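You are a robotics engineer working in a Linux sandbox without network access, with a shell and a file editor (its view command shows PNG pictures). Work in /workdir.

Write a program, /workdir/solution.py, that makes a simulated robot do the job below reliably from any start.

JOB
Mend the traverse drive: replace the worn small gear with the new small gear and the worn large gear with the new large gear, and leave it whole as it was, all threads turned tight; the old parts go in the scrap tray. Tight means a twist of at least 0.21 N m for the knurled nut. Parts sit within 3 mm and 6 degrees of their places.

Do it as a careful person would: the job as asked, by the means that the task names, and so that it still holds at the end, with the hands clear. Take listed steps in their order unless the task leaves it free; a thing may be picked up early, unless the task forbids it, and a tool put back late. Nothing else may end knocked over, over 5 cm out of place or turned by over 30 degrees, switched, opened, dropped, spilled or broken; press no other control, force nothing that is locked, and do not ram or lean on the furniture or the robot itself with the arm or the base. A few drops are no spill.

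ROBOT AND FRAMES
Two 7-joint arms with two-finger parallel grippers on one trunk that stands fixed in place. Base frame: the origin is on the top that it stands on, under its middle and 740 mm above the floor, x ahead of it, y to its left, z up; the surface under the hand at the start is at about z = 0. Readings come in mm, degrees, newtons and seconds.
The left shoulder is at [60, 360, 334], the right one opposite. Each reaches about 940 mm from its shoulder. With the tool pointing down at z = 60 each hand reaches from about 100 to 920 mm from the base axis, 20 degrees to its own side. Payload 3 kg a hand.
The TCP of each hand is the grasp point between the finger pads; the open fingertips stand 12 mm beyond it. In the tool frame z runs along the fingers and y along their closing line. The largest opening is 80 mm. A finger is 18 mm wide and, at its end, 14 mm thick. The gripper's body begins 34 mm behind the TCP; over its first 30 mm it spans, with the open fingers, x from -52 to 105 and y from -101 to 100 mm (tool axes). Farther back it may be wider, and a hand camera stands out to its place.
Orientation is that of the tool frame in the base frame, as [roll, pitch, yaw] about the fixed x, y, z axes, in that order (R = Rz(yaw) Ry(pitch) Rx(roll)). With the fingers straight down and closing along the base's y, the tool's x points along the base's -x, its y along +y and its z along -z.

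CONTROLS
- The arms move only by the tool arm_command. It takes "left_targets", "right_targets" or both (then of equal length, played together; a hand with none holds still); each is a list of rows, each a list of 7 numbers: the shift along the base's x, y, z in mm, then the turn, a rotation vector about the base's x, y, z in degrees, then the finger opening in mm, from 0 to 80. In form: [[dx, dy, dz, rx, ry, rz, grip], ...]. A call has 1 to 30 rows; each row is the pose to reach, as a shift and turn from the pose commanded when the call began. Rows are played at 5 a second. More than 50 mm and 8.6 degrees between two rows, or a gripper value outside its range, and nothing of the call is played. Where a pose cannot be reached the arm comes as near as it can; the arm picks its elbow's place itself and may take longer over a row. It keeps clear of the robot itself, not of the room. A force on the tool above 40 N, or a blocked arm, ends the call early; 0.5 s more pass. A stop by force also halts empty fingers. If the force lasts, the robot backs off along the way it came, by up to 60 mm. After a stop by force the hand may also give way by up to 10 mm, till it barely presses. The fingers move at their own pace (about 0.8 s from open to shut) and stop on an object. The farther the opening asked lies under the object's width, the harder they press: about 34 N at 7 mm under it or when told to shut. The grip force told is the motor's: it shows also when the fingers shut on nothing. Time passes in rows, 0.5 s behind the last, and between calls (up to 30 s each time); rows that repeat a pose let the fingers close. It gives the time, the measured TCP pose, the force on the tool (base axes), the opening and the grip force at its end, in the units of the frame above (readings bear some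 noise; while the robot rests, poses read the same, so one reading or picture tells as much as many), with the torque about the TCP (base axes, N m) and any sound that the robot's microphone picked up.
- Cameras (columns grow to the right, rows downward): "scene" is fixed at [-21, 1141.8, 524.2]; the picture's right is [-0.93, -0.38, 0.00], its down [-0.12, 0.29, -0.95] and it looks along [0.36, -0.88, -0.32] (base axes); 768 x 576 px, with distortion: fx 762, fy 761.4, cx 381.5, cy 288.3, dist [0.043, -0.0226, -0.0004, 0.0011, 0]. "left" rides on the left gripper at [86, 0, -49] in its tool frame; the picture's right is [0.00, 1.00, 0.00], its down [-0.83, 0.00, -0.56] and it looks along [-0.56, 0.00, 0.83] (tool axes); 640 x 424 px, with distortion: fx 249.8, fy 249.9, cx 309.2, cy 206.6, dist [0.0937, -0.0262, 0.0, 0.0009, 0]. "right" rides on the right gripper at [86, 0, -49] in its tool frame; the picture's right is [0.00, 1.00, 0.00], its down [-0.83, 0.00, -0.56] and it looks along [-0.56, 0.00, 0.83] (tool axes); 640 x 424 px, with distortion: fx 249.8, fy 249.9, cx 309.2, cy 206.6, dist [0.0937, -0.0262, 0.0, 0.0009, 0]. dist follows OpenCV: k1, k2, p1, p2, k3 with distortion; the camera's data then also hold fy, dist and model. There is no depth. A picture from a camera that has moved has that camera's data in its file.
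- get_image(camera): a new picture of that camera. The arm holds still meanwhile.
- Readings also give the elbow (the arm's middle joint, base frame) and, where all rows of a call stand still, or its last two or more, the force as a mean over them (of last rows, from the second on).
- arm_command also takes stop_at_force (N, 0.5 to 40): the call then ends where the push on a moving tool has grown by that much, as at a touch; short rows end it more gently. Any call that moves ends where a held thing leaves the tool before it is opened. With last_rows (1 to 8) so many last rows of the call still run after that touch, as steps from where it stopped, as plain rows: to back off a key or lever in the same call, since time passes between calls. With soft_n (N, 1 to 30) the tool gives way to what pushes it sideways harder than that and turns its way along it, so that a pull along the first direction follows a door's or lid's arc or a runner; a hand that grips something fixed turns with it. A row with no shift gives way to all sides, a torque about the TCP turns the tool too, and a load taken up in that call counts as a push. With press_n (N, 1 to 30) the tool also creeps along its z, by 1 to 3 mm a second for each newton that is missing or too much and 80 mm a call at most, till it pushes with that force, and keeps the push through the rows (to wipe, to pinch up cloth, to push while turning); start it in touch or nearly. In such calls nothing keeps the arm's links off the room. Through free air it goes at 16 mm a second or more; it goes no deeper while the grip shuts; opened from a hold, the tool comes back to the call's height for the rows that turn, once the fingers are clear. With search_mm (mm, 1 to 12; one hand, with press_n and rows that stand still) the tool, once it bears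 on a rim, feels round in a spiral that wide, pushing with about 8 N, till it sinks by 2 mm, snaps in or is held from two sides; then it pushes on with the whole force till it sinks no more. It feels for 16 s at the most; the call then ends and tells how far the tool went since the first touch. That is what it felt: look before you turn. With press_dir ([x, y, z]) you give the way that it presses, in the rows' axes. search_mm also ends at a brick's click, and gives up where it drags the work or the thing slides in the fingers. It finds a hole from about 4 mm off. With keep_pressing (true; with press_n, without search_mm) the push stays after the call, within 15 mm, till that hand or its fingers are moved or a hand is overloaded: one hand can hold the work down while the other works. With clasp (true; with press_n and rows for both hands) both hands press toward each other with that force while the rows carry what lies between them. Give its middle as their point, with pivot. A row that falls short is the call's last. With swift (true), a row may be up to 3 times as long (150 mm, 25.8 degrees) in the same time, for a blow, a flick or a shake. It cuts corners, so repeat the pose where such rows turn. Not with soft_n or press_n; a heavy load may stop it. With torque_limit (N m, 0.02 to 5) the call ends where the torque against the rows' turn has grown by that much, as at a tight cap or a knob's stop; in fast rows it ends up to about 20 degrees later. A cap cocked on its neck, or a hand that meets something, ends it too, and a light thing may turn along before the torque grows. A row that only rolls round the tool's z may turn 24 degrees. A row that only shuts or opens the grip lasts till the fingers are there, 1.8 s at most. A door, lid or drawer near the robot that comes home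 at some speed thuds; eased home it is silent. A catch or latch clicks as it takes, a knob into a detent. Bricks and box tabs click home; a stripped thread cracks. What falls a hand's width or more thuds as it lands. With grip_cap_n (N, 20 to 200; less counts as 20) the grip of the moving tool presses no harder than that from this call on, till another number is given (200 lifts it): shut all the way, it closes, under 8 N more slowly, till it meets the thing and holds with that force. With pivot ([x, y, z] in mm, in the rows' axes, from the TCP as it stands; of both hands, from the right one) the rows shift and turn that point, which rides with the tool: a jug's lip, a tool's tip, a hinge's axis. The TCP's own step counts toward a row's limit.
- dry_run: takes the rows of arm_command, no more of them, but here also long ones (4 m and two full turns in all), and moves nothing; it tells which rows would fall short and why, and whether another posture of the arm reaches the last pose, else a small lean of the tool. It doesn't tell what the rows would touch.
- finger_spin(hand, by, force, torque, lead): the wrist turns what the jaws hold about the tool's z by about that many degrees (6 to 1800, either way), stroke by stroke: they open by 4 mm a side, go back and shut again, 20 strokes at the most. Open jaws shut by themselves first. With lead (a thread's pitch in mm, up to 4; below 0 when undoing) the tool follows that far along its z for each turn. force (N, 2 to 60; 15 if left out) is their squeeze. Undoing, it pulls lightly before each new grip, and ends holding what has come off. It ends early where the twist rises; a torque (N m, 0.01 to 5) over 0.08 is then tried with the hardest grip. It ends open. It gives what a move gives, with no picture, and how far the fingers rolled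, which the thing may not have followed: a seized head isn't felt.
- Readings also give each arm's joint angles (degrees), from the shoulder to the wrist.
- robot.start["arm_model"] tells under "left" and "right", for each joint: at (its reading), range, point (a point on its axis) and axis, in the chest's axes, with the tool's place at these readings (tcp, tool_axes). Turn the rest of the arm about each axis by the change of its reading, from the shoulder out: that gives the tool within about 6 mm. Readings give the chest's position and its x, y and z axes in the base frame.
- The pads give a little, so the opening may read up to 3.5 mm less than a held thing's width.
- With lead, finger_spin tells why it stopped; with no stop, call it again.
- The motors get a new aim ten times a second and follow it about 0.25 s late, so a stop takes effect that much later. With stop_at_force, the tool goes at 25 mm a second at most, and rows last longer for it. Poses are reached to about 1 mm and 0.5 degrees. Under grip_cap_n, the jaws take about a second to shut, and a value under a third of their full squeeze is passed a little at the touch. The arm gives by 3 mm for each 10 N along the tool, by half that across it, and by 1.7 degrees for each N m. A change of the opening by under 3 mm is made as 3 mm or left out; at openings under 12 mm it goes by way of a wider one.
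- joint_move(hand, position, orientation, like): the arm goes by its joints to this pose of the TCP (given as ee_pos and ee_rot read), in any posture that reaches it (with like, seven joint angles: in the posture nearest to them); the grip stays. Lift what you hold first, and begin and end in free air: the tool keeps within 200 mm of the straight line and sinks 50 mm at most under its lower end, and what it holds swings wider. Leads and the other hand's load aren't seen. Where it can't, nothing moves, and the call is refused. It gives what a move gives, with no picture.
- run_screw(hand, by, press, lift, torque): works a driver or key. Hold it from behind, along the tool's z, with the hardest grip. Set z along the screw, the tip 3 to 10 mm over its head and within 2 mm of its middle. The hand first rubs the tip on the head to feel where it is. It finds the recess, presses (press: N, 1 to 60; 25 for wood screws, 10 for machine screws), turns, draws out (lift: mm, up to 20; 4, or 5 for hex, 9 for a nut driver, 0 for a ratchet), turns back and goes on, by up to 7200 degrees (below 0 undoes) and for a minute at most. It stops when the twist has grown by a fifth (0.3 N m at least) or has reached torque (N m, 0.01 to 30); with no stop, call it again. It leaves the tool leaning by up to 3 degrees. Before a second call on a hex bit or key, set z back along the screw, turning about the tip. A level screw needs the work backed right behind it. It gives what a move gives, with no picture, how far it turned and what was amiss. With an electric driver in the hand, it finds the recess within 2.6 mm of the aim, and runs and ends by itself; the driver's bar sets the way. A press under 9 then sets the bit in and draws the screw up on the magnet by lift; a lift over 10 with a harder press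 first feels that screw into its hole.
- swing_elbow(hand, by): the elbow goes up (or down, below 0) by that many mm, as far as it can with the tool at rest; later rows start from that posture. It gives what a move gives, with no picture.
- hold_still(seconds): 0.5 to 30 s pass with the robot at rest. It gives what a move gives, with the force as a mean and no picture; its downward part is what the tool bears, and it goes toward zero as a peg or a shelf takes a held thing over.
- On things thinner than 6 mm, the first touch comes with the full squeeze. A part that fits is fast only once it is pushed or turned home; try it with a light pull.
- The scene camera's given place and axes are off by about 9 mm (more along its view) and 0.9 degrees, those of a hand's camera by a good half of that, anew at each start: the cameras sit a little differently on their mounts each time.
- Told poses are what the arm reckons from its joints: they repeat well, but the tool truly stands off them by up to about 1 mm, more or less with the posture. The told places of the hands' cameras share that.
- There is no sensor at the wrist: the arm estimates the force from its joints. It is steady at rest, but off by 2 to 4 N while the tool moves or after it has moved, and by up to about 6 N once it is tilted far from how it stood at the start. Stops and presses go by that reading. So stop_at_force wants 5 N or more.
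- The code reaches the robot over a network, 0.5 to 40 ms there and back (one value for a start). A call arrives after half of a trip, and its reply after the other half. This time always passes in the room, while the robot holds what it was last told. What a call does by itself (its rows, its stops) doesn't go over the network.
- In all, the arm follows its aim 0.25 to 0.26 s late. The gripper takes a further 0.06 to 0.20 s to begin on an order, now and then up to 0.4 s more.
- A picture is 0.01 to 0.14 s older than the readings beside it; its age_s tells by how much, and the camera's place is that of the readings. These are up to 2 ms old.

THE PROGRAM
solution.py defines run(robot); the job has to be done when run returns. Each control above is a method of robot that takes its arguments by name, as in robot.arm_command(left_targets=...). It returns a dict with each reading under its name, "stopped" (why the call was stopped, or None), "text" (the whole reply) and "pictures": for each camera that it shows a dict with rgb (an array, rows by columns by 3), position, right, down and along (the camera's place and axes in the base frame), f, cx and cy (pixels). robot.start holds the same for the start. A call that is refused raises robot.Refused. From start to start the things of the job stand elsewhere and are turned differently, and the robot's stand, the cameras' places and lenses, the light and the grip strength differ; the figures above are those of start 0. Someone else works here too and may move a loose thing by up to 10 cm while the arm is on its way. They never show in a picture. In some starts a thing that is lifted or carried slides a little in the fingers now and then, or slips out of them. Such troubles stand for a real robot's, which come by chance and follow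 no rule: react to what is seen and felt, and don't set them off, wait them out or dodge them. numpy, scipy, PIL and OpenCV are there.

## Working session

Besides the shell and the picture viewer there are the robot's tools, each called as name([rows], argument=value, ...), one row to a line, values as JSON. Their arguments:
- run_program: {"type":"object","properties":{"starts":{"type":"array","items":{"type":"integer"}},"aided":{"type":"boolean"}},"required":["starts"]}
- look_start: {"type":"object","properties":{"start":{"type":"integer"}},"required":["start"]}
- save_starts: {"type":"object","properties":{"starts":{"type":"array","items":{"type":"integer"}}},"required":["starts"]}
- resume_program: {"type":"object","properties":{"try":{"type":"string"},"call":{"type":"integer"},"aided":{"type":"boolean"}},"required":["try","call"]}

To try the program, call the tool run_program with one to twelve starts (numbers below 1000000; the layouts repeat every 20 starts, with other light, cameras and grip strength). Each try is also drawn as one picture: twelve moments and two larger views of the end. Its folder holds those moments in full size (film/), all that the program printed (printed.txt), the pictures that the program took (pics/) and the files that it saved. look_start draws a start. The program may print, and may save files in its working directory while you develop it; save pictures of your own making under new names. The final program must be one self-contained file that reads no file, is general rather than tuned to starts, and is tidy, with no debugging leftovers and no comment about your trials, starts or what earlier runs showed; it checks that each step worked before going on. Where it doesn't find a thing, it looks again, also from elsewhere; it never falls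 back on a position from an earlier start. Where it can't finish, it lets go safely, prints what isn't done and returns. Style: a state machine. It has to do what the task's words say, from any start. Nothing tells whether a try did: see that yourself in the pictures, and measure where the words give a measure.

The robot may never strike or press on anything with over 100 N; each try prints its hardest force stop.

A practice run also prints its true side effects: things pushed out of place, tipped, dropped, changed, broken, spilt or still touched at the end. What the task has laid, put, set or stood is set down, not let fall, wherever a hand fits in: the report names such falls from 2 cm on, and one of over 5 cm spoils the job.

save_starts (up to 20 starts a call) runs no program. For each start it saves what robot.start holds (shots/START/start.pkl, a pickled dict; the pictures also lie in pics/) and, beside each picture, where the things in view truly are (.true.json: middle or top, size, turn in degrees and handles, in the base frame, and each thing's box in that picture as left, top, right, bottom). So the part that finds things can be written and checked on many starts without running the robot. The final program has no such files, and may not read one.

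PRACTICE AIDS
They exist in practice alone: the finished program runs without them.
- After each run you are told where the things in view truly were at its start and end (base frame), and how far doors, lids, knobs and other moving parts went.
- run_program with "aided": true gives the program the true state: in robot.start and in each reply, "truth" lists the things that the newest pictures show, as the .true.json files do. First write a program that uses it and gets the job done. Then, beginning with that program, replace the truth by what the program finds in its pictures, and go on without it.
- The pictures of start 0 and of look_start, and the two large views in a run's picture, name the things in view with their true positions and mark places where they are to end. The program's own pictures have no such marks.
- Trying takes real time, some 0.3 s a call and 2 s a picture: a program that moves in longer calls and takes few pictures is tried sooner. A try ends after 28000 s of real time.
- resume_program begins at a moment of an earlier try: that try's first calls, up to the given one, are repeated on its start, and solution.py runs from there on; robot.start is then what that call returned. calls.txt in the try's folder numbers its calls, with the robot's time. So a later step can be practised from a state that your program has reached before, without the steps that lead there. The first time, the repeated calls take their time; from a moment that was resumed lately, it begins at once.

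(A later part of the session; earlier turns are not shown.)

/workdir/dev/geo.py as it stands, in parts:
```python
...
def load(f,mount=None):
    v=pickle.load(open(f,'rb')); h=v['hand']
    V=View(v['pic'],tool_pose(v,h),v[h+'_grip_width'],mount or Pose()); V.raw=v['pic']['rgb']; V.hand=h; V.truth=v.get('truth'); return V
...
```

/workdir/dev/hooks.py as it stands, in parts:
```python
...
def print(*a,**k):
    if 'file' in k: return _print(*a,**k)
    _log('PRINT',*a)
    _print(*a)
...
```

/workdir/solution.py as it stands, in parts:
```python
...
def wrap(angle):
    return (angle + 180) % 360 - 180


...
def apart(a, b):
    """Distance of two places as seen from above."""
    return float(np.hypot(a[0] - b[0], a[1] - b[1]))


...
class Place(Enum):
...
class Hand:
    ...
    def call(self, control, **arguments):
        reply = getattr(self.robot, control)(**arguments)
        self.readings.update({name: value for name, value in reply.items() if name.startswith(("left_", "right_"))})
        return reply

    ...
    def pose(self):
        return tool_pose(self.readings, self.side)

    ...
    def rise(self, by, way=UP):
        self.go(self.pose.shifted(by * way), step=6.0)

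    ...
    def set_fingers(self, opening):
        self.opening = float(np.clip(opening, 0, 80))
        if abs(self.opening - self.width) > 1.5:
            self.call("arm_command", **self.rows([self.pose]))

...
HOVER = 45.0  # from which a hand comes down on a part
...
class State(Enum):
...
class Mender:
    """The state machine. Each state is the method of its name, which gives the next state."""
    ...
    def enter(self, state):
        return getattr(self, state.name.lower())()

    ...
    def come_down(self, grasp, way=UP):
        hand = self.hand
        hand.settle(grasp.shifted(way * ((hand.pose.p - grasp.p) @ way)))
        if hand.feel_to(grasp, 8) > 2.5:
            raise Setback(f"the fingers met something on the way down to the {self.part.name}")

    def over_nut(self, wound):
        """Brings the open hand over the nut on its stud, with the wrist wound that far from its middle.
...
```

```bash
cd /workdir && ls runs | head -40 | tr '\n' ' '; grep -l "ccw" runs/*/printed.txt | while read f; do echo $f; cut -c1-150 $f; done
```

```text
002_start1 003_start0 004_start0 005_start0 006_start0 007_start0 008_start0 009_start0 010_start0 011_start0 012_start0 013_start20 013_start21 013_start22 013_start23 013_start24 013_start25 013_start26 013_start27 013_start28 013_start29 013_start30 013_start31 014_start0 015_start40 015_start42 015_start44 016_start41 016_start43 016_start46 016_start47 016_start48 016_start49 016_start50 016_start51 016_start52 016_start55 016_start56 016_start58 017_start0 runs/012_start0/printed.txt
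start -64.9 [0.0, -0.09, 0.06] 43.6 0.0 [(60.0, -165.0)] the twist at the wrist rose to the torque asked for []
free -3 -68.2 [-0.19, -0.13, 0.07] 43.6 0.1 [(60.0, -165.0)] None []
free -3 -71.1 [-0.06, -0.07, 0.09] 43.6 0.1 [(60.0, -165.0)] None []
free 3 -68.2 [-0.41, -0.13, 0.06] 43.6 0.1 [(60.0, -165.0)] None []
free 3 -65.1 [-0.22, -0.13, -0.12] 43.6 0.1 [(60.0, -165.0)] None []
free 3 -62.1 [-0.15, -0.09, 0.01] 43.6 0.1 [(60.0, -165.0)] None []
free 3 -59.3 [-0.01, 0.0, -0.18] 43.6 0.1 [(60.0, -165.0)] None []
free -3 -62.1 [-0.04, -0.08, -0.16] 43.6 0.1 [(60.0, -165.0)] None []
free -3 -65.0 [-0.18, -0.11, -0.1] 43.6 0.1 [(60.0, -165.0)] None []
shut -64.8 [-0.37, 0.35, -0.01] 28.7 33.3 [(60.0, -165.0)] None []
cw -66.2 [-0.16, -0.13, 0.49] 28.7 34.4 [(60.0, -166.0)] None []
cw -68.2 [-0.02, -0.09, 0.54] 28.7 34.2 [(60.0, -166.0)] None []
cw -70.1 [-0.14, 0.2, 0.41] 29.0 34.0 [(60.0, -166.0)] None []
cw -72.3 [0.07, -0.24, 0.25] 29.0 34.2 [(60.0, -167.0)] None []
cw -74.4 [-0.24, 0.17, 0.22] 29.0 33.8 [(60.0, -167.0)] None []
cw -76.6 [-0.14, -0.21, 0.18] 29.0 33.9 [(60.0, -167.0)] None []
cw -78.4 [-0.26, -0.13, 0.31] 29.0 33.8 [(60.0, -167.0)] None []
cw -80.6 [-0.32, 0.21, 0.29] 29.0 34.1 [(60.0, -167.0)] None []
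cw -82.6 [-0.31, 0.31, 0.18] 29.0 34.8 [(60.0, -167.0)] None []
cw -84.6 [-0.06, -0.21, 0.21] 29.0 33.5 [(60.0, -167.0)] None []
cw -86.6 [-0.03, -0.24, 0.08] 28.7 34.7 [(60.0, -167.0)] None []
cw -88.9 [-0.15, 0.06, 0.05] 28.4 34.1 [(60.0, -167.0)] None []
cw -90.9 [-0.16, 0.19, -0.05] 28.4 34.0 [(60.0, -167.0)] None []
cw -92.9 [0.11, -0.29, -0.2] 28.1 33.9 [(60.0, -167.0)] None []
open -92.9 [-0.05, 0.01, -0.17] 44.2 0.1 [(60.0, -167.0)] None []
shut -93.0 [-0.15, 0.36, 0.0] 28.1 34.3 [(60.0, -167.0)] None []
ccw -91.8 [0.01, -0.39, -0.64] 28.1 34.4 [(60.0, -166.0)] None []
ccw -89.7 [-0.08, -0.46, -0.39] 28.1 34.4 [(60.0, -164.0)] None []
ccw -87.6 [0.13, -0.52, -0.4] 28.1 33.7 [(60.0, -162.0)] None []
ccw -85.8 [0.13, -0.38, -0.47] 28.1 33.6 [(60.0, -160.0)] None []
ccw -83.5 [-0.34, 0.58, -0.19] 28.1 33.8 [(60.0, -158.0)] None []
ccw -81.6 [-0.27, 0.43, -0.21] 28.1 33.8 [(60.0, -156.0)] None []
ccw -79.5 [-0.18, -0.08, -0.13] 28.1 33.9 [(60.0, -154.0)] None []
ccw -77.6 [-0.15, 0.67, -0.11] 28.1 33.8 [(60.0, -152.0)] None []
ccw -69.0 [0.03, 0.15, -0.01] 28.1 33.8 [(60.0, -143.0)] None []
ccw -61.3 [-0.17, -0.07, -0.07] 28.1 33.5 [(60.0, -136.0)] None []
ccw -53.3 [0.06, 0.03, 0.1] 28.1 33.9 [(60.0, -128.0)] None []
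ccw -45.0 [-0.18, 0.06, -0.02] 28.1 33.4 [(60.0, -119.0)] None []
ccw -37.3 [-0.05, -0.09, -0.05] 28.1 34.4 [(60.0, -112.0)] None []
ccw -29.0 [0.03, -0.03, 0.0] 28.1 34.2 [(60.0, -103.0)] None []
```

```bash
cd /workdir && grep -n finger_spin dev/e7.py | cut -c1-200; cat > dev/p1.py <<'E'
import numpy as np
def run(robot):
    print(robot.start['text'])
    r=robot.start
    h=min(('left','right'),key=lambda s:r[s+'_ee_pos'][2]); p=np.array(r[h+'_ee_pos'])
    def st(tag,r,pic=False):
        t=[(t['centre'][2],t['yaw']) for t in robot.get_image(camera=h)['truth'] if 'nut' in t['name'] and abs(t['centre'][1]-p[1])<20 and abs(t['centre'][0]-p[0])<20] if pic else ''
        print(tag,r[h+'_ee_rot'][2],r[h+'_moment'],r[h+'_wrist_force'],r[h+'_grip_width'],r[h+'_gripper_force'],t,r['stopped'] or '',*[l for l in r['text'].split('\n') if 'sound' in l or 'heard' in l])
    def mv(d,g,n=1): return robot.arm_command(**{h+'_targets':[[0,0,0,0,0,d,g]]*n})
    st('start',r,True)
    for i in range(3): st('still',robot.hold_still(seconds=0.5))
    for i in range(3): st('still rows',mv(0,44,3))
    for g in (50,40,50,40): st('fingers',mv(0,g,3))
    for d in (-1,-1,1,1): st('free %d'%d,mv(d,40,3)); st('  still',robot.hold_still(seconds=0.5))
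    for k in range(7):
        st('shut',mv(0,0,6))
        st('  cw',mv(-3,0,3)); st('  still',robot.hold_still(seconds=0.5))
        st('  open',mv(0,36,5),True)
E
cp dev/p1.py solution.py
```

```text
21:        r=a.call('finger_spin',hand=h,by=1080,force=20,torque=0.3,lead=1.25); a.show(h,'spin'); tr(a.look(h,'g%d'%i),'nut')
```

resume_program(try="046_start213", call=367, aided=true)

```text
start 213: the program ran to its end; ended at 1115 s after 54 calls; force stops 1, the hardest at 40 N; side effects: none; picture: runs/049_start213/film.png
truly, at the start (base frame, mm): brass pinion middle [270.0, 16.0, 30.0], turned -90.0 degrees; small gear middle [347.0, 96.0, 12.0], turned -43.0 degrees; large gear middle [436.0, 132.0, 12.0], turned -132.0 degrees; shaft bridge middle [270.0, -30.0, 57.0], turned -90.0 degrees; knurled nut middle [270.0, 64.0, 59.0], turned -90.0 degrees; knurled nut middle [270.0, -124.0, 59.0], turned -90.0 degrees; worn small gear middle [270.0, -18.0, 30.0], turned -90.0 degrees; worn large gear middle [270.0, -64.0, 30.0], turned -90.0 degrees; scrap tray top [320.0, -370.0, 4.0], turned -90.0 degrees; leaflet middle [538.0, -186.0, 133.0], turned -87.0 degrees; scrap tray middle [320.0, -370.0, 18.0], turned -90.0 degrees; spares board middle [320.0, 250.0, 12.0], turned -90.0 degrees
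truly, at the end (base frame, mm): brass pinion middle [270.0, 16.0, 30.0], turned -87.0 degrees; small gear middle [270.0, -18.0, 30.0], turned -168.0 degrees; large gear middle [270.0, -64.0, 30.0], turned -42.0 degrees; shaft bridge middle [270.0, -29.0, 57.0], turned -90.0 degrees; knurled nut middle [270.0, 64.0, 60.0], turned -50.0 degrees; knurled nut middle [360.0, -179.0, 8.0], turned 25.0 degrees; worn small gear middle [374.0, -353.0, 16.0], turned -126.0 degrees; worn large gear middle [359.0, -403.0, 16.0], turned -119.0 degrees; scrap tray top [320.0, -370.0, 4.0], turned -90.0 degrees; spares board middle [320.0, 250.0, 12.0], turned -90.0 degrees; leaflet middle [538.0, -186.0, 133.0], turned -87.0 degrees; scrap tray middle [320.0, -370.0, 18.0], turned -90.0 degrees
4, 0.3, -2.7] 49.8 0.1  
fingers -9.6 [0.08, 0.21, 0.02] [-0.3, 0.2, -2.7] 39.8 0.2  
fingers -9.6 [0.09, 0.19, 0.02] [-0.5, 0.1, -2.7] 49.8 0.1  
fingers -9.6 [0.08, 0.21, 0.04] [-0.3, 0.2, -2.8] 39.8 0.1  
free -1 -10.4 [-0.04, 0.26, -0.04] [0.9, 1.3, -1.6] 39.8 0.0  
  still -10.4 [-0.04, 0.25, -0.05] [0.7, 1.3, -1.6] 39.8 0.0  
free -1 -11.5 [0.12, 0.15, 0.0] [0.2, 0.0, -1.6] 39.8 0.0  
  still -11.5 [0.13, 0.14, 0.01] [0.1, -0.1, -1.7] 39.8 0.1  
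free 1 -10.6 [-0.07, 0.17, 0.05] [0.4, 1.1, -3.3] 39.8 0.1  
  still -10.6 [-0.09, 0.17, 0.05] [0.5, 1.3, -3.3] 39.8 0.0  
free 1 -9.6 [0.01, 0.2, 0.04] [0.4, 0.2, -1.4] 39.8 0.2  
  still -9.6 [0.01, 0.2, 0.03] [0.4, 0.3, -1.2] 39.8 0.1  
shut -9.3 [0.24, 0.1, 0.28] [0.6, 0.0, -1.1] 28.3 41.9  
  cw -11.9 [-0.18, 0.39, 0.43] [0.9, -0.4, -0.5] 28.3 42.0  
  still -12.1 [-0.25, 0.38, 0.32] [0.7, 0.2, -0.1] 28.3 41.9  
  open -12.6 [0.01, 0.4, 0.02] [2.1, 0.9, -2.3] 36.1 0.0 [(60.0, -44.0)] 
shut -12.3 [-0.27, 0.6, 0.21] [2.7, 1.4, -1.6] 28.3 41.7  
  cw -14.6 [-0.11, 0.38, 0.47] [-0.3, 0.9, -1.6] 28.3 42.1  
  still -14.8 [-0.29, 0.52, 0.38] [0.5, 1.8, -2.4] 28.3 41.3  
  open -15.6 [0.16, 0.28, -0.03] [0.7, 1.2, -1.7] 36.4 0.1 [(60.0, -47.0)] 
shut -15.3 [0.1, 0.26, 0.09] [0.6, 0.3, -0.2] 28.3 41.4  
  cw -17.7 [0.23, 0.43, 0.49] [1.5, -2.2, 0.8] 28.3 42.3  
  still -18.0 [0.16, 0.45, 0.28] [1.2, -1.6, 0.5] 28.3 42.5  
  open -18.5 [0.33, 0.34, -0.06] [1.0, -1.3, -1.3] 36.4 0.0 [(60.0, -49.0)] 
shut -18.3 [0.64, 0.11, 0.07] [0.6, -2.1, -1.3] 28.3 42.3  
  cw -20.8 [0.37, 0.25, 0.46] [0.9, 1.4, -2.0] 28.6 41.5  
  still -21.0 [-0.1, 0.54, 0.3] [0.1, 1.2, -1.3] 28.6 42.1  
  open -21.5 [0.39, 0.33, -0.05] [1.4, -0.8, -1.9] 35.6 0.0 [(60.0, -49.0)] 
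shut -21.3 [0.66, 0.22, 0.06] [2.2, 0.3, -1.9] 28.6 41.9  
  cw -23.8 [0.31, 0.36, 0.4] [2.7, 1.0, -2.4] 28.8 42.1  
  still -24.1 [0.14, 0.38, 0.16] [1.3, -0.4, -0.5] 28.8 42.2  
  open -24.7 [0.31, 0.31, -0.02] [1.3, 0.3, -1.9] 35.8 0.1 [(60.0, -50.0)] 
shut -24.5 [-0.09, 0.48, 0.04] [1.3, 0.6, -0.3] 28.8 41.8  
  cw -27.0 [-0.18, 0.49, 0.27] [0.0, 0.9, -0.8] 29.1 42.2  
  still -27.3 [-0.08, 0.49, 0.17] [-0.6, 1.3, -1.0] 29.1 41.5  
  open -27.8 [-0.07, 0.45, -0.1] [0.7, 0.5, -1.4] 36.1 0.1 [(60.0, -50.0)] 
shut -27.7 [-0.28, 0.54, -0.02] [0.4, -0.1, -0.7] 29.1 42.1  
  cw -30.0 [0.35, 0.31, 0.33] [1.0, 0.1, -1.8] 29.1 42.1  
  still -30.3 [0.31, 0.28, 0.09] [-0.2, 0.1, -2.0] 29.1 42.1  
  open -30.8 [0.09, 0.33, 0.04] [-0.4, -0.3, -2.9] 36.1 0.0 [(60.0, -50.0)]
```

```bash
cd /workdir && head -32 runs/049_start213/printed.txt | cut -c1-200 | grep -v -E "^(chest|left_|right_e)"; cat > dev/p2.py <<'E'
import numpy as np
def run(robot):
    r=robot.start
    h=min(('left','right'),key=lambda s:r[s+'_ee_pos'][2]); p=np.array(r[h+'_ee_pos'])
    def yaw(): return [t['yaw'] for t in robot.get_image(camera=h)['truth'] if 'nut' in t['name'] and abs(t['centre'][1]-p[1])<20 and abs(t['centre'][0]-p[0])<20]
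    def mv(d,g,n=1): return robot.arm_command(**{h+'_targets':[[0,0,0,0,0,d,g]]*n})
    M=lambda r:r[h+'_moment'][2]
    print('open',M(r),'shut',M(mv(0,0,6)),yaw())
    for d in [2]*12+[-2]*17+[2]*15:
        r=mv(d,0); print(d,r[h+'_ee_rot'][2],M(r),yaw())
E
cp dev/p2.py solution.py
```

```text
time_s: 1052.9
right_wrist_force: [-0.4, 0.1, -2.6]
right_mean force: [-0.32, 0.13, -2.76]
right_moment: [0.09, 0.21, 0.03]
right_grip_width: 44.8
right_gripper_force: 0.1
right_joint angles: [-83.8, -21.9, 151.6, 140.5, 28.3, 22.6, -127.3]
stops so far: 1, the hardest at 40 N
fingers rolled: 236.0
strokes: 4
stopped: the twist at the wrist rose to the torque asked for
start -9.6 [0.09, 0.21, 0.03] [-0.4, 0.1, -2.6] 44.8 0.1 [(60.0, -42.0)] the twist at the wrist rose to the torque asked for
still -9.6 [0.1, 0.21, 0.02] [-0.4, 0.1, -2.8] 44.8 0.1  
still -9.6 [0.07, 0.21, 0.02] [-0.4, 0.3, -2.8] 44.8 0.0  
still -9.6 [0.06, 0.2, 0.03] [-0.4, 0.3, -2.8] 44.8 0.0  
still rows -9.6 [0.11, 0.19, 0.02] [-0.6, 0.0, -2.8] 44.8 0.0  
still rows -9.6 [0.09, 0.2, 0.02] [-0.5, 0.1, -2.9] 44.8 0.1  
still rows -9.6 [0.07, 0.22, 0.02] [-0.2, 0.3, -2.7] 44.8 0.1  
```

resume_program(try="046_start213", call=367, aided=true)

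```text
start 213: the program ran to its end; ended at 1089 s after 90 calls; force stops 0; side effects: td nut0 is still touched; picture: runs/050_start213/film.png
truly, at the start (base frame, mm): brass pinion middle [270.0, 16.0, 30.0], turned -90.0 degrees; small gear middle [347.0, 96.0, 12.0], turned -43.0 degrees; large gear middle [436.0, 132.0, 12.0], turned -132.0 degrees; shaft bridge middle [270.0, -30.0, 57.0], turned -90.0 degrees; knurled nut middle [270.0, 64.0, 59.0], turned -90.0 degrees; knurled nut middle [270.0, -124.0, 59.0], turned -90.0 degrees; worn small gear middle [270.0, -18.0, 30.0], turned -90.0 degrees; worn large gear middle [270.0, -64.0, 30.0], turned -90.0 degrees; scrap tray top [320.0, -370.0, 4.0], turned -90.0 degrees; leaflet middle [538.0, -186.0, 133.0], turned -87.0 degrees; scrap tray middle [320.0, -370.0, 18.0], turned -90.0 degrees; spares board middle [320.0, 250.0, 12.0], turned -90.0 degrees
truly, at the end (base frame, mm): brass pinion middle [270.0, 16.0, 30.0], turned -87.0 degrees; small gear middle [270.0, -18.0, 30.0], turned -168.0 degrees; large gear middle [270.0, -64.0, 30.0], turned -42.0 degrees; shaft bridge middle [270.0, -29.0, 57.0], turned -90.0 degrees; knurled nut middle [270.0, 64.0, 60.0], turned -27.0 degrees; knurled nut middle [360.0, -179.0, 8.0], turned 25.0 degrees; worn small gear middle [374.0, -353.0, 16.0], turned -126.0 degrees; worn large gear middle [359.0, -403.0, 16.0], turned -119.0 degrees; scrap tray top [320.0, -370.0, 4.0], turned -90.0 degrees; spares board middle [320.0, 250.0, 12.0], turned -90.0 degrees; leaflet middle [538.0, -186.0, 133.0], turned -87.0 degrees; scrap tray middle [320.0, -370.0, 18.0], turned -90.0 degrees
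open 0.03 shut 0.24 [-42.0]
2 -7.8 0.14 [-42.0]
2 -6.2 -0.25 [-42.0]
2 -4.3 -0.22 [-40.0]
2 -2.1 -0.1 [-38.0]
2 -0.1 -0.13 [-37.0]
2 2.0 -0.3 [-35.0]
2 4.0 -0.16 [-33.0]
2 6.2 -0.03 [-31.0]
2 8.2 -0.04 [-29.0]
2 10.2 0.0 [-27.0]
2 12.4 -0.03 [-24.0]
2 14.2 0.11 [-23.0]
-2 12.4 0.2 [-24.0]
-2 10.3 0.11 [-26.0]
-2 8.7 0.02 [-28.0]
-2 6.7 0.08 [-30.0]
-2 4.8 0.23 [-32.0]
-2 2.9 0.21 [-33.0]
-2 0.8 0.27 [-35.0]
-2 -1.1 0.38 [-37.0]
-2 -3.2 0.49 [-39.0]
-2 -4.7 0.5 [-40.0]
-2 -6.7 0.59 [-42.0]
-2 -8.9 0.64 [-44.0]
-2 -10.5 0.57 [-45.0]
-2 -12.6 0.76 [-47.0]
-2 -14.3 0.74 [-48.0]
-2 -16.5 0.65 [-50.0]
-2 -18.4 0.71 [-50.0]
2 -17.7 0.12 [-50.0]
2 -16.0 0.04 [-50.0]
2 -14.2 -0.28 [-50.0]
2 -12.5 -0.41 [-50.0]
2 -10.6 -0.56 [-48.0]
2 -8.4 -0.51 [-46.0]
2 -6.3 -0.2 [-44.0]
2 -4.2 -0.31 [-42.0]
2 -2.1 -0.36 [-40.0]
2 0.0 -0.29 [-38.0]
2 1.8 -0.04 [-36.0]
2 3.9 -0.1 [-34.0]
2 6.2 -0.07 [-32.0]
2 8.2 -0.19 [-30.0]
2 10.3 0.06 [-27.0]
```

```bash
cd /workdir && cat > dev/x_torque.py <<'E'


def run(robot):
    m=Mender(robot)
    m.hand=min(m.hands,key=lambda h:abs(h.pose.p[1])); m.hand.opening=min(m.hand.width,80)
    st=State.SURVEY
    while st in (State.SURVEY,State.CALIBRATE,State.CHOOSE): st=m.enter(st)
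    for nut in m.bench.nuts:
        m.steps=[(nut,Place.LOOSE)]
        grasp,h=m.over_nut(0); hand=m.hand; s=hand.side
        m.come_down(grasp)
        def yaw(): return [t['yaw'] for t in robot.get_image(camera=s)['truth'] if 'nut' in t['name'] and apart(np.array(t['centre']),grasp.p)<20][0]
        def mv(d,g,n=1): return hand.call('arm_command',**{s+'_targets':[[0,0,0,0,0,d,g]]*n})[s+'_moment'][2]
        y0=yaw(); mv(0,0,6); grip=hand.readings[s+'_gripper_force']; back=[];fwd=[]
        for i in range(16):
            M=mv(2,0); a=wrap(yaw()-y0); back.append((a,M))
            if a>=18: break
        top=a
        for i in range(18):
            M=mv(-2,0); a=wrap(yaw()-y0); fwd.append((a,M))
            if a<=-1: break
        def at0(d,lo):
            d=np.array([x for x in d if lo<=x[0]<=9])
            return np.polyfit(d[:,0],d[:,1],1)[1] if len(set(d[:,0]))>1 else np.nan
        f,b=at0(fwd,-3),at0(back,1)
        print(nut.name,'grip %.0f tighten %.2f loosen %.2f MEAN %.2f'%(grip,f,-b,(f-b)/2))
        print('  ',' '.join('%d:%.2f'%x for x in back),'|',' '.join('%d:%.2f'%x for x in fwd))
        hand.opening=0; hand.set_fingers(46); hand.call("hold_still",seconds=1); hand.rise(HOVER)
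E
cat src/*.py dev/x_torque.py > solution.py && python -m py_compile solution.py; for f in runs/04[56]_start*/calls.txt; do echo -n "${f:5:12}:$(tail -1 $f | cut -d' ' -f1) "; done
```

```text
045_start200:446 045_start201:521 045_start202:435 045_start203:559 045_start204:474 045_start205:460 045_start206:484 045_start207:453 045_start208:567 045_start209:480 045_start210:448 045_start211:483 046_start212:706 046_start213:447 046_start214:439 046_start215:547 046_start216:474 046_start217:445 046_start218:484 046_start219:427 
```

resume_program(try="046_start219", call=427, aided=true)

```text
start 219: the program ran to its end; ended at 1422 s after 166 calls; force stops 0; side effects: none; picture: runs/051_start219/film.png
truly, at the start (base frame, mm): brass pinion middle [320.0, 16.0, 30.0], turned -90.0 degrees; small gear middle [248.0, 86.0, 12.0], turned -125.0 degrees; large gear middle [347.0, 333.0, 24.0], turned -71.0 degrees; shaft bridge middle [320.0, -30.0, 57.0], turned -90.0 degrees; knurled nut middle [320.0, 64.0, 59.0], turned -90.0 degrees; knurled nut middle [320.0, -124.0, 59.0], turned -90.0 degrees; worn small gear middle [320.0, -18.0, 30.0], turned -90.0 degrees; worn large gear middle [320.0, -64.0, 30.0], turned -90.0 degrees; scrap tray top [370.0, -370.0, 4.0], turned -90.0 degrees; leaflet middle [694.0, -101.0, 133.0], turned -89.0 degrees; spares board middle [331.0, 298.0, 12.0], turned -89.0 degrees; scrap tray middle [370.0, -370.0, 18.0], turned -90.0 degrees
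truly, at the end (base frame, mm): brass pinion middle [320.0, 16.0, 30.0], turned -90.0 degrees; small gear middle [320.0, -18.0, 30.0], turned -19.0 degrees; large gear middle [320.0, -64.0, 30.0], turned -48.0 degrees; shaft bridge middle [320.0, -29.0, 57.0], turned -90.0 degrees; knurled nut middle [320.0, 64.0, 60.0], turned -46.0 degrees; knurled nut middle [320.0, -124.0, 59.0], turned 169.0 degrees; worn small gear middle [422.0, -355.0, 16.0], turned -49.0 degrees; worn large gear middle [396.0, -402.0, 16.0], turned -89.0 degrees; scrap tray top [370.0, -370.0, 4.0], turned -90.0 degrees; spares board middle [331.0, 298.0, 12.0], turned -89.0 degrees; leaflet middle [694.0, -101.0, 133.0], turned -89.0 degrees; scrap tray middle [370.0, -370.0, 18.0], turned -90.0 degrees
nut at the far end grip 44 tighten 0.50 loosen 0.02 MEAN 0.26
   1:-0.20 3:0.15 5:0.25 7:0.14 9:-0.04 11:0.11 13:0.11 15:0.11 17:0.15 19:0.24 | 17:0.26 15:0.03 13:0.07 11:0.15 9:0.28 7:0.42 5:0.26 4:0.43 2:0.44 0:0.57 -2:0.53
nut at the pinion's end grip 44 tighten 0.18 loosen 0.20 MEAN 0.19
   1:-0.20 4:-0.08 5:-0.03 7:-0.07 10:0.02 12:-0.03 13:0.06 16:0.00 18:-0.05 | 16:-0.04 14:-0.07 12:-0.11 10:-0.08 8:-0.24 6:-0.12 5:0.04 3:-0.13 1:0.15 -1:0.26
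```

resume_program(try="046_start218", call=484, aided=true)

```text
start 218: the program ran to its end; ended at 1503 s after 176 calls; force stops 0; side effects: none; picture: runs/052_start218/film.png
truly, at the start (base frame, mm): small gear middle [421.0, 388.0, 24.0], turned -157.0 degrees; large gear middle [229.0, 299.0, 12.0], turned 72.0 degrees; shaft bridge middle [320.0, 70.0, 57.0], turned -90.0 degrees; knurled nut middle [320.0, 164.0, 59.0], turned -90.0 degrees; knurled nut middle [320.0, -24.0, 59.0], turned -90.0 degrees; worn small gear middle [320.0, 82.0, 30.0], turned -90.0 degrees; worn large gear middle [320.0, 35.0, 30.0], turned -90.0 degrees; scrap tray top [370.0, -270.0, 4.0], turned -90.0 degrees; leaflet middle [661.0, 40.0, 133.0], turned -69.0 degrees; scrap tray middle [370.0, -270.0, 18.0], turned -90.0 degrees; spares board middle [396.0, 366.0, 12.0], turned -110.0 degrees
truly, at the end (base frame, mm): brass pinion middle [320.0, 116.0, 30.0], turned -90.0 degrees; small gear middle [320.0, 82.0, 30.0], turned 141.0 degrees; large gear middle [320.0, 36.0, 30.0], turned 81.0 degrees; shaft bridge middle [321.0, 70.0, 57.0], turned -90.0 degrees; knurled nut middle [320.0, 164.0, 60.0], turned 5.0 degrees; knurled nut middle [320.0, -24.0, 59.0], turned 87.0 degrees; worn small gear middle [410.0, -239.0, 16.0], turned -74.0 degrees; worn large gear middle [409.0, -302.0, 16.0], turned -89.0 degrees; scrap tray top [370.0, -270.0, 4.0], turned -90.0 degrees; spares board middle [396.0, 366.0, 12.0], turned -110.0 degrees; leaflet middle [661.0, 40.0, 133.0], turned -69.0 degrees; scrap tray middle [370.0, -270.0, 18.0], turned -90.0 degrees
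nut at the far end grip 33 tighten 0.45 loosen 0.35 MEAN 0.40
   0:-0.14 0:0.01 0:0.08 0:-0.03 1:-0.33 2:-0.30 5:-0.10 6:-0.08 9:-0.04 10:-0.15 13:-0.10 15:-0.22 17:-0.17 19:-0.05 | 17:0.03 15:0.09 13:0.18 11:0.21 9:0.26 8:0.15 6:0.32 4:0.28 2:0.48 0:0.40 -1:0.50
nut at the pinion's end grip 33 tighten -0.12 loosen -0.07 MEAN -0.09
   3:-0.04 5:0.05 7:-0.14 9:-0.12 11:-0.02 13:-0.08 15:0.08 18:0.09 | 16:0.09 14:-0.03 12:-0.10 11:0.03 9:0.05 7:0.01 5:-0.12 4:-0.18 2:-0.28 0:-0.03 -2:-0.04
```

resume_program(try="046_start217", call=445, aided=true)

```text
start 217: the program ran to its end; ended at 1434 s after 174 calls; force stops 0; side effects: none; picture: runs/053_start217/film.png
truly, at the start (base frame, mm): brass pinion middle [270.0, -34.0, 30.0], turned -90.0 degrees; small gear middle [186.0, 19.0, 12.0], turned 157.0 degrees; large gear middle [176.0, 181.0, 12.0], turned -92.0 degrees; shaft bridge middle [270.0, -80.0, 57.0], turned -90.0 degrees; knurled nut middle [270.0, 14.0, 59.0], turned -90.0 degrees; knurled nut middle [270.0, -174.0, 59.0], turned -90.0 degrees; worn small gear middle [270.0, -68.0, 30.0], turned -90.0 degrees; worn large gear middle [270.0, -115.0, 30.0], turned -90.0 degrees; scrap tray top [320.0, -420.0, 4.0], turned -90.0 degrees; leaflet middle [640.0, 37.0, 133.0], turned -83.0 degrees; scrap tray middle [320.0, -420.0, 18.0], turned -90.0 degrees; spares board middle [320.0, 200.0, 12.0], turned -90.0 degrees
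truly, at the end (base frame, mm): brass pinion middle [270.0, -34.0, 30.0], turned -84.0 degrees; small gear middle [270.0, -68.0, 30.0], turned -116.0 degrees; large gear middle [270.0, -115.0, 30.0], turned -82.0 degrees; shaft bridge middle [270.0, -80.0, 57.0], turned -90.0 degrees; knurled nut middle [270.0, 14.0, 60.0], turned -33.0 degrees; knurled nut middle [270.0, -174.0, 59.0], turned 171.0 degrees; worn small gear middle [372.0, -436.0, 16.0], turned -167.0 degrees; worn large gear middle [360.0, -388.0, 16.0], turned -77.0 degrees; scrap tray top [320.0, -420.0, 4.0], turned -90.0 degrees; spares board middle [320.0, 200.0, 12.0], turned -90.0 degrees; leaflet middle [640.0, 37.0, 133.0], turned -83.0 degrees; scrap tray middle [320.0, -420.0, 18.0], turned -90.0 degrees
nut at the far end grip 38 tighten 0.34 loosen 0.48 MEAN 0.41
   0:0.01 0:-0.06 0:0.00 0:-0.26 1:-0.47 3:-0.31 5:-0.24 7:-0.33 9:-0.07 11:-0.12 13:-0.12 15:-0.07 17:0.00 19:0.04 | 17:0.04 15:-0.05 14:-0.04 12:0.19 10:0.20 8:0.18 6:0.20 4:-0.05 3:0.30 1:0.35 -1:0.43
nut at the pinion's end grip 38 tighten 0.26 loosen 0.23 MEAN 0.24
   2:-0.17 4:-0.27 7:-0.31 9:-0.14 11:0.02 13:-0.06 16:0.02 18:0.17 | 16:0.20 14:0.14 12:0.14 10:-0.06 9:-0.04 7:-0.01 5:0.24 3:0.11 2:0.14 0:0.25 -2:0.34
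```

```bash
cd /workdir && cp old/final_045.py solution.py
```

```text
(no output)
```

```bash
cd /workdir && cat > dev/x_torque2.py <<'E'


def run(robot):
    m=Mender(robot)
    m.hand=min(m.hands,key=lambda h:abs(h.pose.p[1])); m.hand.opening=min(m.hand.width,80)
    st=State.SURVEY
    while st in (State.SURVEY,State.CALIBRATE,State.CHOOSE): st=m.enter(st)
    for nut in m.bench.nuts[::-1]*2+m.bench.nuts[1:]:
        m.steps=[(nut,Place.LOOSE)]
        grasp,h=m.over_nut(60); hand=m.hand; s=hand.side
        m.come_down(grasp)
        def tr(): return [(t['yaw'],t['foot_top_z'][0]) for t in robot.get_image(camera=s)['truth'] if 'nut' in t['name'] and apart(np.array(t['centre']),grasp.p)<20][0]
        def mv(d,g,n=1):
            r=hand.call('arm_command',**{s+'_targets':[[0,0,0,0,0,d,g]]*n})
            for l in r['text'].split('\n'):
                if 'sound' in l or 'heard' in l: print(l)
            return r[s+'_moment'][2]
        y0=tr(); out=[]; free=hand.readings[s+'_moment'][2]; mv(0,0,6)
        for i in range(40):
            out.append(mv(-3,0))
            if len(out)>2 and np.mean(out[-2:])>0.45: break
        print(nut.name,y0,'->',tr(),'free',free,' '.join('%.2f'%x for x in out))
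        hand.opening=0; hand.set_fingers(46); hand.call("hold_still",seconds=1); hand.rise(HOVER)
E
cat src/*.py dev/x_torque2.py > solution.py && python -m py_compile solution.py
```

```text
(no output)
```

resume_program(try="046_start213", call=447, aided=true)

```text
start 213: the program ran to its end; ended at 1635 s after 166 calls; force stops 0; side effects: none; picture: runs/054_start213/film.png
truly, at the start (base frame, mm): brass pinion middle [270.0, 16.0, 30.0], turned -90.0 degrees; small gear middle [347.0, 96.0, 12.0], turned -43.0 degrees; large gear middle [436.0, 132.0, 12.0], turned -132.0 degrees; shaft bridge middle [270.0, -30.0, 57.0], turned -90.0 degrees; knurled nut middle [270.0, 64.0, 59.0], turned -90.0 degrees; knurled nut middle [270.0, -124.0, 59.0], turned -90.0 degrees; worn small gear middle [270.0, -18.0, 30.0], turned -90.0 degrees; worn large gear middle [270.0, -64.0, 30.0], turned -90.0 degrees; scrap tray top [320.0, -370.0, 4.0], turned -90.0 degrees; leaflet middle [538.0, -186.0, 133.0], turned -87.0 degrees; scrap tray middle [320.0, -370.0, 18.0], turned -90.0 degrees; spares board middle [320.0, 250.0, 12.0], turned -90.0 degrees
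truly, at the end (base frame, mm): brass pinion middle [270.0, 16.0, 30.0], turned -87.0 degrees; small gear middle [270.0, -18.0, 30.0], turned -168.0 degrees; large gear middle [270.0, -64.0, 30.0], turned -42.0 degrees; shaft bridge middle [270.0, -29.0, 56.0], turned -90.0 degrees; knurled nut middle [270.0, 64.0, 59.0], turned -54.0 degrees; knurled nut middle [270.0, -124.0, 59.0], turned -14.0 degrees; worn small gear middle [374.0, -353.0, 16.0], turned -126.0 degrees; worn large gear middle [359.0, -403.0, 16.0], turned -119.0 degrees; scrap tray top [320.0, -370.0, 4.0], turned -90.0 degrees; spares board middle [320.0, 250.0, 12.0], turned -90.0 degrees; leaflet middle [538.0, -186.0, 133.0], turned -87.0 degrees; scrap tray middle [320.0, -370.0, 18.0], turned -90.0 degrees
nut at the pinion's end (-42.0, 52.0) -> (-50.0, 51.0) free 0.21 0.56 0.63 0.55
nut at the far end (-11.0, 51.0) -> (-14.0, 51.0) free 0.21 0.10 0.30 0.54 0.58
nut at the pinion's end (-50.0, 51.0) -> (-54.0, 51.0) free 0.12 0.46 0.52 0.65
nut at the far end (-14.0, 51.0) -> (-14.0, 51.0) free 0.14 0.26 0.12 0.37 0.64
nut at the pinion's end (-54.0, 51.0) -> (-54.0, 51.0) free 0.14 0.08 0.39 0.62
```

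resume_program(try="046_start218", call=484, aided=true)

```text
start 218: the program ran to its end; ended at 1594 s after 168 calls; force stops 0; side effects: none; picture: runs/055_start218/film.png
truly, at the start (base frame, mm): small gear middle [421.0, 388.0, 24.0], turned -157.0 degrees; large gear middle [229.0, 299.0, 12.0], turned 72.0 degrees; shaft bridge middle [320.0, 70.0, 57.0], turned -90.0 degrees; knurled nut middle [320.0, 164.0, 59.0], turned -90.0 degrees; knurled nut middle [320.0, -24.0, 59.0], turned -90.0 degrees; worn small gear middle [320.0, 82.0, 30.0], turned -90.0 degrees; worn large gear middle [320.0, 35.0, 30.0], turned -90.0 degrees; scrap tray top [370.0, -270.0, 4.0], turned -90.0 degrees; leaflet middle [661.0, 40.0, 133.0], turned -69.0 degrees; scrap tray middle [370.0, -270.0, 18.0], turned -90.0 degrees; spares board middle [396.0, 366.0, 12.0], turned -110.0 degrees
truly, at the end (base frame, mm): brass pinion middle [320.0, 116.0, 30.0], turned -90.0 degrees; small gear middle [320.0, 82.0, 30.0], turned 141.0 degrees; large gear middle [320.0, 36.0, 30.0], turned 81.0 degrees; shaft bridge middle [321.0, 70.0, 56.0], turned -90.0 degrees; knurled nut middle [320.0, 164.0, 59.0], turned -17.0 degrees; knurled nut middle [320.0, -24.0, 59.0], turned 86.0 degrees; worn small gear middle [410.0, -239.0, 16.0], turned -74.0 degrees; worn large gear middle [409.0, -302.0, 16.0], turned -89.0 degrees; scrap tray top [370.0, -270.0, 4.0], turned -90.0 degrees; spares board middle [396.0, 366.0, 12.0], turned -110.0 degrees; leaflet middle [661.0, 40.0, 133.0], turned -69.0 degrees; scrap tray middle [370.0, -270.0, 18.0], turned -90.0 degrees
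nut at the pinion's end (6.0, 52.0) -> (-10.0, 51.0) free 0.04 0.07 0.21 0.20 0.41 0.07 0.20 0.27 0.00 -0.06 0.15 0.39 0.52
nut at the far end (88.0, 51.0) -> (87.0, 51.0) free -0.06 0.52 0.45 0.44 0.48
nut at the pinion's end (-10.0, 51.0) -> (-17.0, 51.0) free 0.06 0.46 0.35 0.66
nut at the far end (87.0, 51.0) -> (86.0, 51.0) free 0.18 0.53 0.60 0.48
nut at the pinion's end (-17.0, 51.0) -> (-17.0, 51.0) free -0.15 0.10 0.41 0.59
```

```bash
cd /workdir && cp old/final_045.py solution.py
```

```text
(no output)
```

```bash
cd /workdir && grep finger_spin runs/046_start218/calls.txt | tr '\n' ';'; python - <<'E'
import pickle,glob,numpy as np
g={}
for d in sorted(glob.glob('runs/0[2-4]*_start*')):
    s=d.split('start')[1]
    if s in g: continue
    for f in sorted(glob.glob(d+'/v0[12]*.pkl'))[5:12]:
        try: r=pickle.load(open(f,'rb'))
        except Exception: continue
        if r.get('part') and 'nut' in r['part']:
            g[s]=r[r['hand']+'_gripper_force']; break
print(len(g),sorted(g.items(),key=lambda x:x[1])[:8],sorted(g.items(),key=lambda x:x[1])[-5:])
E
sed -n 532,541p old/final_045.py; grep -n "^NUT" -A4 old/final_045.py | tail -6
cat > dev/x_strip.py <<'E'


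def run(robot):
    m=Mender(robot)
    m.hand=min(m.hands,key=lambda h:abs(h.pose.p[1])); m.hand.opening=min(m.hand.width,80)
    st=State.SURVEY
    while st in (State.SURVEY,State.CALIBRATE,State.CHOOSE): st=m.enter(st)
    nut=m.bench.nuts[1]
    m.steps=[(nut,Place.LOOSE)]
    grasp,h=m.over_nut(90); hand=m.hand; s=hand.side
    m.come_down(grasp)
    def tr(): return [(t['yaw'],t['foot_top_z'][0]) for t in robot.get_image(camera=s)['truth'] if 'nut' in t['name'] and apart(np.array(t['centre']),grasp.p)<20][0]
    def mv(ds,g):
        r=hand.call('arm_command',**{s+'_targets':[[0,0,0,0,0,d,g] for d in ds]})
        for l in r['text'].split('\n'):
            if not l.startswith(('time_s','left','right','chest')): print(l)
        return r[s+'_moment'][2]
    mv([0]*6,0)
    print(tr(),[mv([-3],0) for i in range(20)],tr())
    for rate in (3,6,12): print(rate,mv(-rate*np.arange(1.,36/rate+1),0),tr())
    hand.opening=0; hand.set_fingers(46); hand.call("hold_still",seconds=1); hand.rise(HOVER)
E
cat src/*.py dev/x_strip.py > solution.py && python -m py_compile solution.py
```

```text
64 176.9 s finger_spin;74 260.5 s finger_spin;84 286.4 s finger_spin;115 418.1 s finger_spin;123 492.9 s finger_spin;133 553.5 s finger_spin;407 1008.7 s finger_spin;416 1084.4 s finger_spin;465 1218.1 s finger_spin;473 1299.3 s finger_spin;98 [('111', 20.1), ('124', 20.1), ('119', 21.6), ('107', 23.4), ('148', 25.8), ('93', 26.3), ('171', 26.3), ('164', 26.4)] [('114', 43.7), ('156', 43.7), ('81', 44.0), ('134', 44.3), ('104', 44.4)]
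class Grip:
    at: tuple  # where on the part the TCP goes
    width: float  # between the jaws
    slack: float = 4.5  # by which the jaws may shut further on it

    @property
    def opening(self):
        """Of the jaws when they go round the part."""
        return self.width + 16

576:NUT = Kind(
577-    Shape([Cylinder(14.2, (6.5, 15)), Cylinder(9, (0.5, 5))],
578-          [circle(14.7, 15.65, "red", count=32, outline=True), circle(4.6, 16, "red", count=16, hole=True),
579-           circle(14.87, 6, "red", count=32), circle(10, 0, "red", count=32)],
580-          [Patch(ring(10, 16), "red")]),
```

resume_program(try="046_start219", call=427, aided=true)

```text
start 219: the program ran to its end; ended at 1401 s after 101 calls; force stops 0; side effects: none; picture: runs/056_start219/film.png
truly, at the start (base frame, mm): brass pinion middle [320.0, 16.0, 30.0], turned -90.0 degrees; small gear middle [248.0, 86.0, 12.0], turned -125.0 degrees; large gear middle [347.0, 333.0, 24.0], turned -71.0 degrees; shaft bridge middle [320.0, -30.0, 57.0], turned -90.0 degrees; knurled nut middle [320.0, 64.0, 59.0], turned -90.0 degrees; knurled nut middle [320.0, -124.0, 59.0], turned -90.0 degrees; worn small gear middle [320.0, -18.0, 30.0], turned -90.0 degrees; worn large gear middle [320.0, -64.0, 30.0], turned -90.0 degrees; scrap tray top [370.0, -370.0, 4.0], turned -90.0 degrees; leaflet middle [694.0, -101.0, 133.0], turned -89.0 degrees; spares board middle [331.0, 298.0, 12.0], turned -89.0 degrees; scrap tray middle [370.0, -370.0, 18.0], turned -90.0 degrees
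truly, at the end (base frame, mm): brass pinion middle [320.0, 16.0, 30.0], turned -90.0 degrees; small gear middle [320.0, -18.0, 30.0], turned -19.0 degrees; large gear middle [320.0, -64.0, 30.0], turned -48.0 degrees; shaft bridge middle [320.0, -29.0, 56.0], turned -90.0 degrees; knurled nut middle [320.0, 64.0, 59.0], turned -71.0 degrees; knurled nut middle [320.0, -124.0, 59.0], turned 171.0 degrees; worn small gear middle [422.0, -355.0, 16.0], turned -49.0 degrees; worn large gear middle [396.0, -402.0, 16.0], turned -89.0 degrees; scrap tray top [370.0, -370.0, 4.0], turned -90.0 degrees; spares board middle [331.0, 298.0, 12.0], turned -89.0 degrees; leaflet middle [694.0, -101.0, 133.0], turned -89.0 degrees; scrap tray middle [370.0, -370.0, 18.0], turned -90.0 degrees
(-45.0, 52.0) [0.29, 0.48, 0.51, 0.46, 0.65, 0.43, 0.4, 0.28, 0.32, 0.17, 0.17, 0.46, 0.63, 0.67, 0.68, 0.82, 0.82, 0.67, 0.81, 0.6] (-70.0, 51.0)
3 0.6 (-70.0, 51.0)
6 0.71 (-71.0, 51.0)
12 0.35 (-71.0, 51.0)
```

```bash
cd /workdir && cp old/final_045.py solution.py
```

```text
(no output)
```

```bash
cd /workdir && grep -n -E "Place\.(MOUNTED|STARTED)|TIGHT" src/*.py | cut -c1-170; sed -n '/^class Place/,/^class Bench/p' src/e_bench.py; sed -n 1,12p src/a_core.py; cat dev/sub.py; python - <<'E'
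import pickle,glob,numpy as np
g={}
for d in sorted(glob.glob('runs/0[2-4]*_start*')):
    s=d.split('start')[1]
    if s in g: continue
    for f in sorted(glob.glob(d+'/v0[34]*.pkl'))[:10]:
        try: r=pickle.load(open(f,'rb'))
        except Exception: continue
        if r.get('part') and 'nut' not in r['part']:
            g[s]=r[r['hand']+'_gripper_force']; break
print(len(g),sorted(g.items(),key=lambda x:x[1])[:8],sorted(g.items(),key=lambda x:x[1])[-5:])
E
```

```text
src/e_bench.py:40:        self.nuts = [Part(f"nut at the {end} end", NUT, Pose([0, y, NUT_Z]), Place.MOUNTED)
src/e_bench.py:42:        self.bridge = Part("bridge", BRIDGE, Pose([0, 0, BRIDGE_Z]), Place.MOUNTED)
src/e_bench.py:43:        self.worn = [Part("worn small gear", WORN_SMALL, Pose([0, SMALL_Y, GEAR_Z]), Place.MOUNTED),
src/e_bench.py:44:                     Part("worn large gear", WORN_LARGE, Pose([0, LARGE_Y, GEAR_Z]), Place.MOUNTED)]
src/e_bench.py:52:                            if part.place is Place.MOUNTED and part is not but)
src/e_bench.py:66:        return self.drive * part.seat if part.place is Place.MOUNTED else part.pose if part in self.lying() else None
src/e_bench.py:95:                               if other.place is Place.MOUNTED or other in self.lying() and other not in rivals]
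src/g_job.py:4:TIGHT_TORQUE = 0.3  # N m
src/g_job.py:10:GOALS = {Place.LOOSE: "taken off", Place.SCRAPPED: "in the scrap tray", Place.MOUNTED: "fitted"}
src/g_job.py:32:    TIGHTEN = auto()
src/g_job.py:51:                      + [(part, Place.MOUNTED) for part in (*bench.new, bench.bridge, *bench.nuts[::-1])])
src/g_job.py:242:        self.part.place = Place.STARTED
src/g_job.py:383:            if self.hand.holds_rim and goal is Place.MOUNTED:
src/g_job.py:386:            return {Place.LOOSE: State.PUT_ASIDE, Place.SCRAPPED: State.SCRAP, Place.MOUNTED: fitting}[goal]
src/g_job.py:387:        if goal is Place.MOUNTED:
src/g_job.py:388:            return State.TIGHTEN
src/g_job.py:549:        hand.let_go(Place.STARTED)
src/g_job.py:567:        part.place = Place.STARTED if part.kind is NUT else Place.MOUNTED
src/g_job.py:576:                self.part.place = Place.MOUNTED
src/g_job.py:578:            stopped = self.spin(grasp, by=1080, force=20, torque=TIGHT_TORQUE, lead=THREAD_PITCH)
class Place(Enum):
    MOUNTED = auto()
    STARTED = auto()  # a nut on its thread, not tight
    HELD = auto()
    LOOSE = auto()
    ASTRAY = auto()  # fallen, or not where it was left
    SCRAPPED = auto()


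@dataclass(eq=False)
class Part:
    name: str
    kind: Kind
    seat: Pose  # in the drive's frame
    place: Place
    pose: Pose = None  # where it was last seen, when off the drive

    @property
    def tip(self):
        """The height of the shaft or the studs that it goes onto."""
        return STUD_TOP if self.seat.p[2] > GEAR_Z else SHAFT_TOP

    @property
    def may_be_tipped(self):
        return self.place is Place.ASTRAY and self.kind.is_round


TRUNK = Shape([Cylinder(50, (0, 70)), Cylinder(38, (70, 450))])
ARM_BASES = Shape([Cylinder(90, (0, 140), x=55, y=y) for y in (-360, 360)])


class Bench:
"""Mends the traverse drive: swaps the two worn gears for the new ones and closes the drive again.

Lengths are in mm, angles in degrees, forces in N, all in the robot's base frame unless a name says otherwise.
"""
import contextlib
import copy
import itertools
from dataclasses import dataclass, replace
from enum import Enum, auto

import cv2
import numpy as np
def sub(f,a,b,n=1):
    s=open('/workdir/src/'+f).read(); assert s.count(a)==n,(f,a,s.count(a)); open('/workdir/src/'+f,'w').write(s.replace(a,b))
def between(f,a,b,new):
    s=open('/workdir/src/'+f).read(); assert s.count(a)==1,(f,a,s.count(a)); i=s.index(a); j=s.index(b,i) if b else len(s)
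    open('/workdir/src/'+f,'w').write(s[:i]+new+s[j:])
94 [('16', 25.1), ('166', 26.1), ('124', 26.3), ('139', 26.4), ('93', 26.5), ('111', 26.6), ('84', 26.8), ('116', 27.1)] [('106', 44.1), ('114', 44.2), ('134', 44.4), ('173', 44.4), ('81', 45.2)]
```

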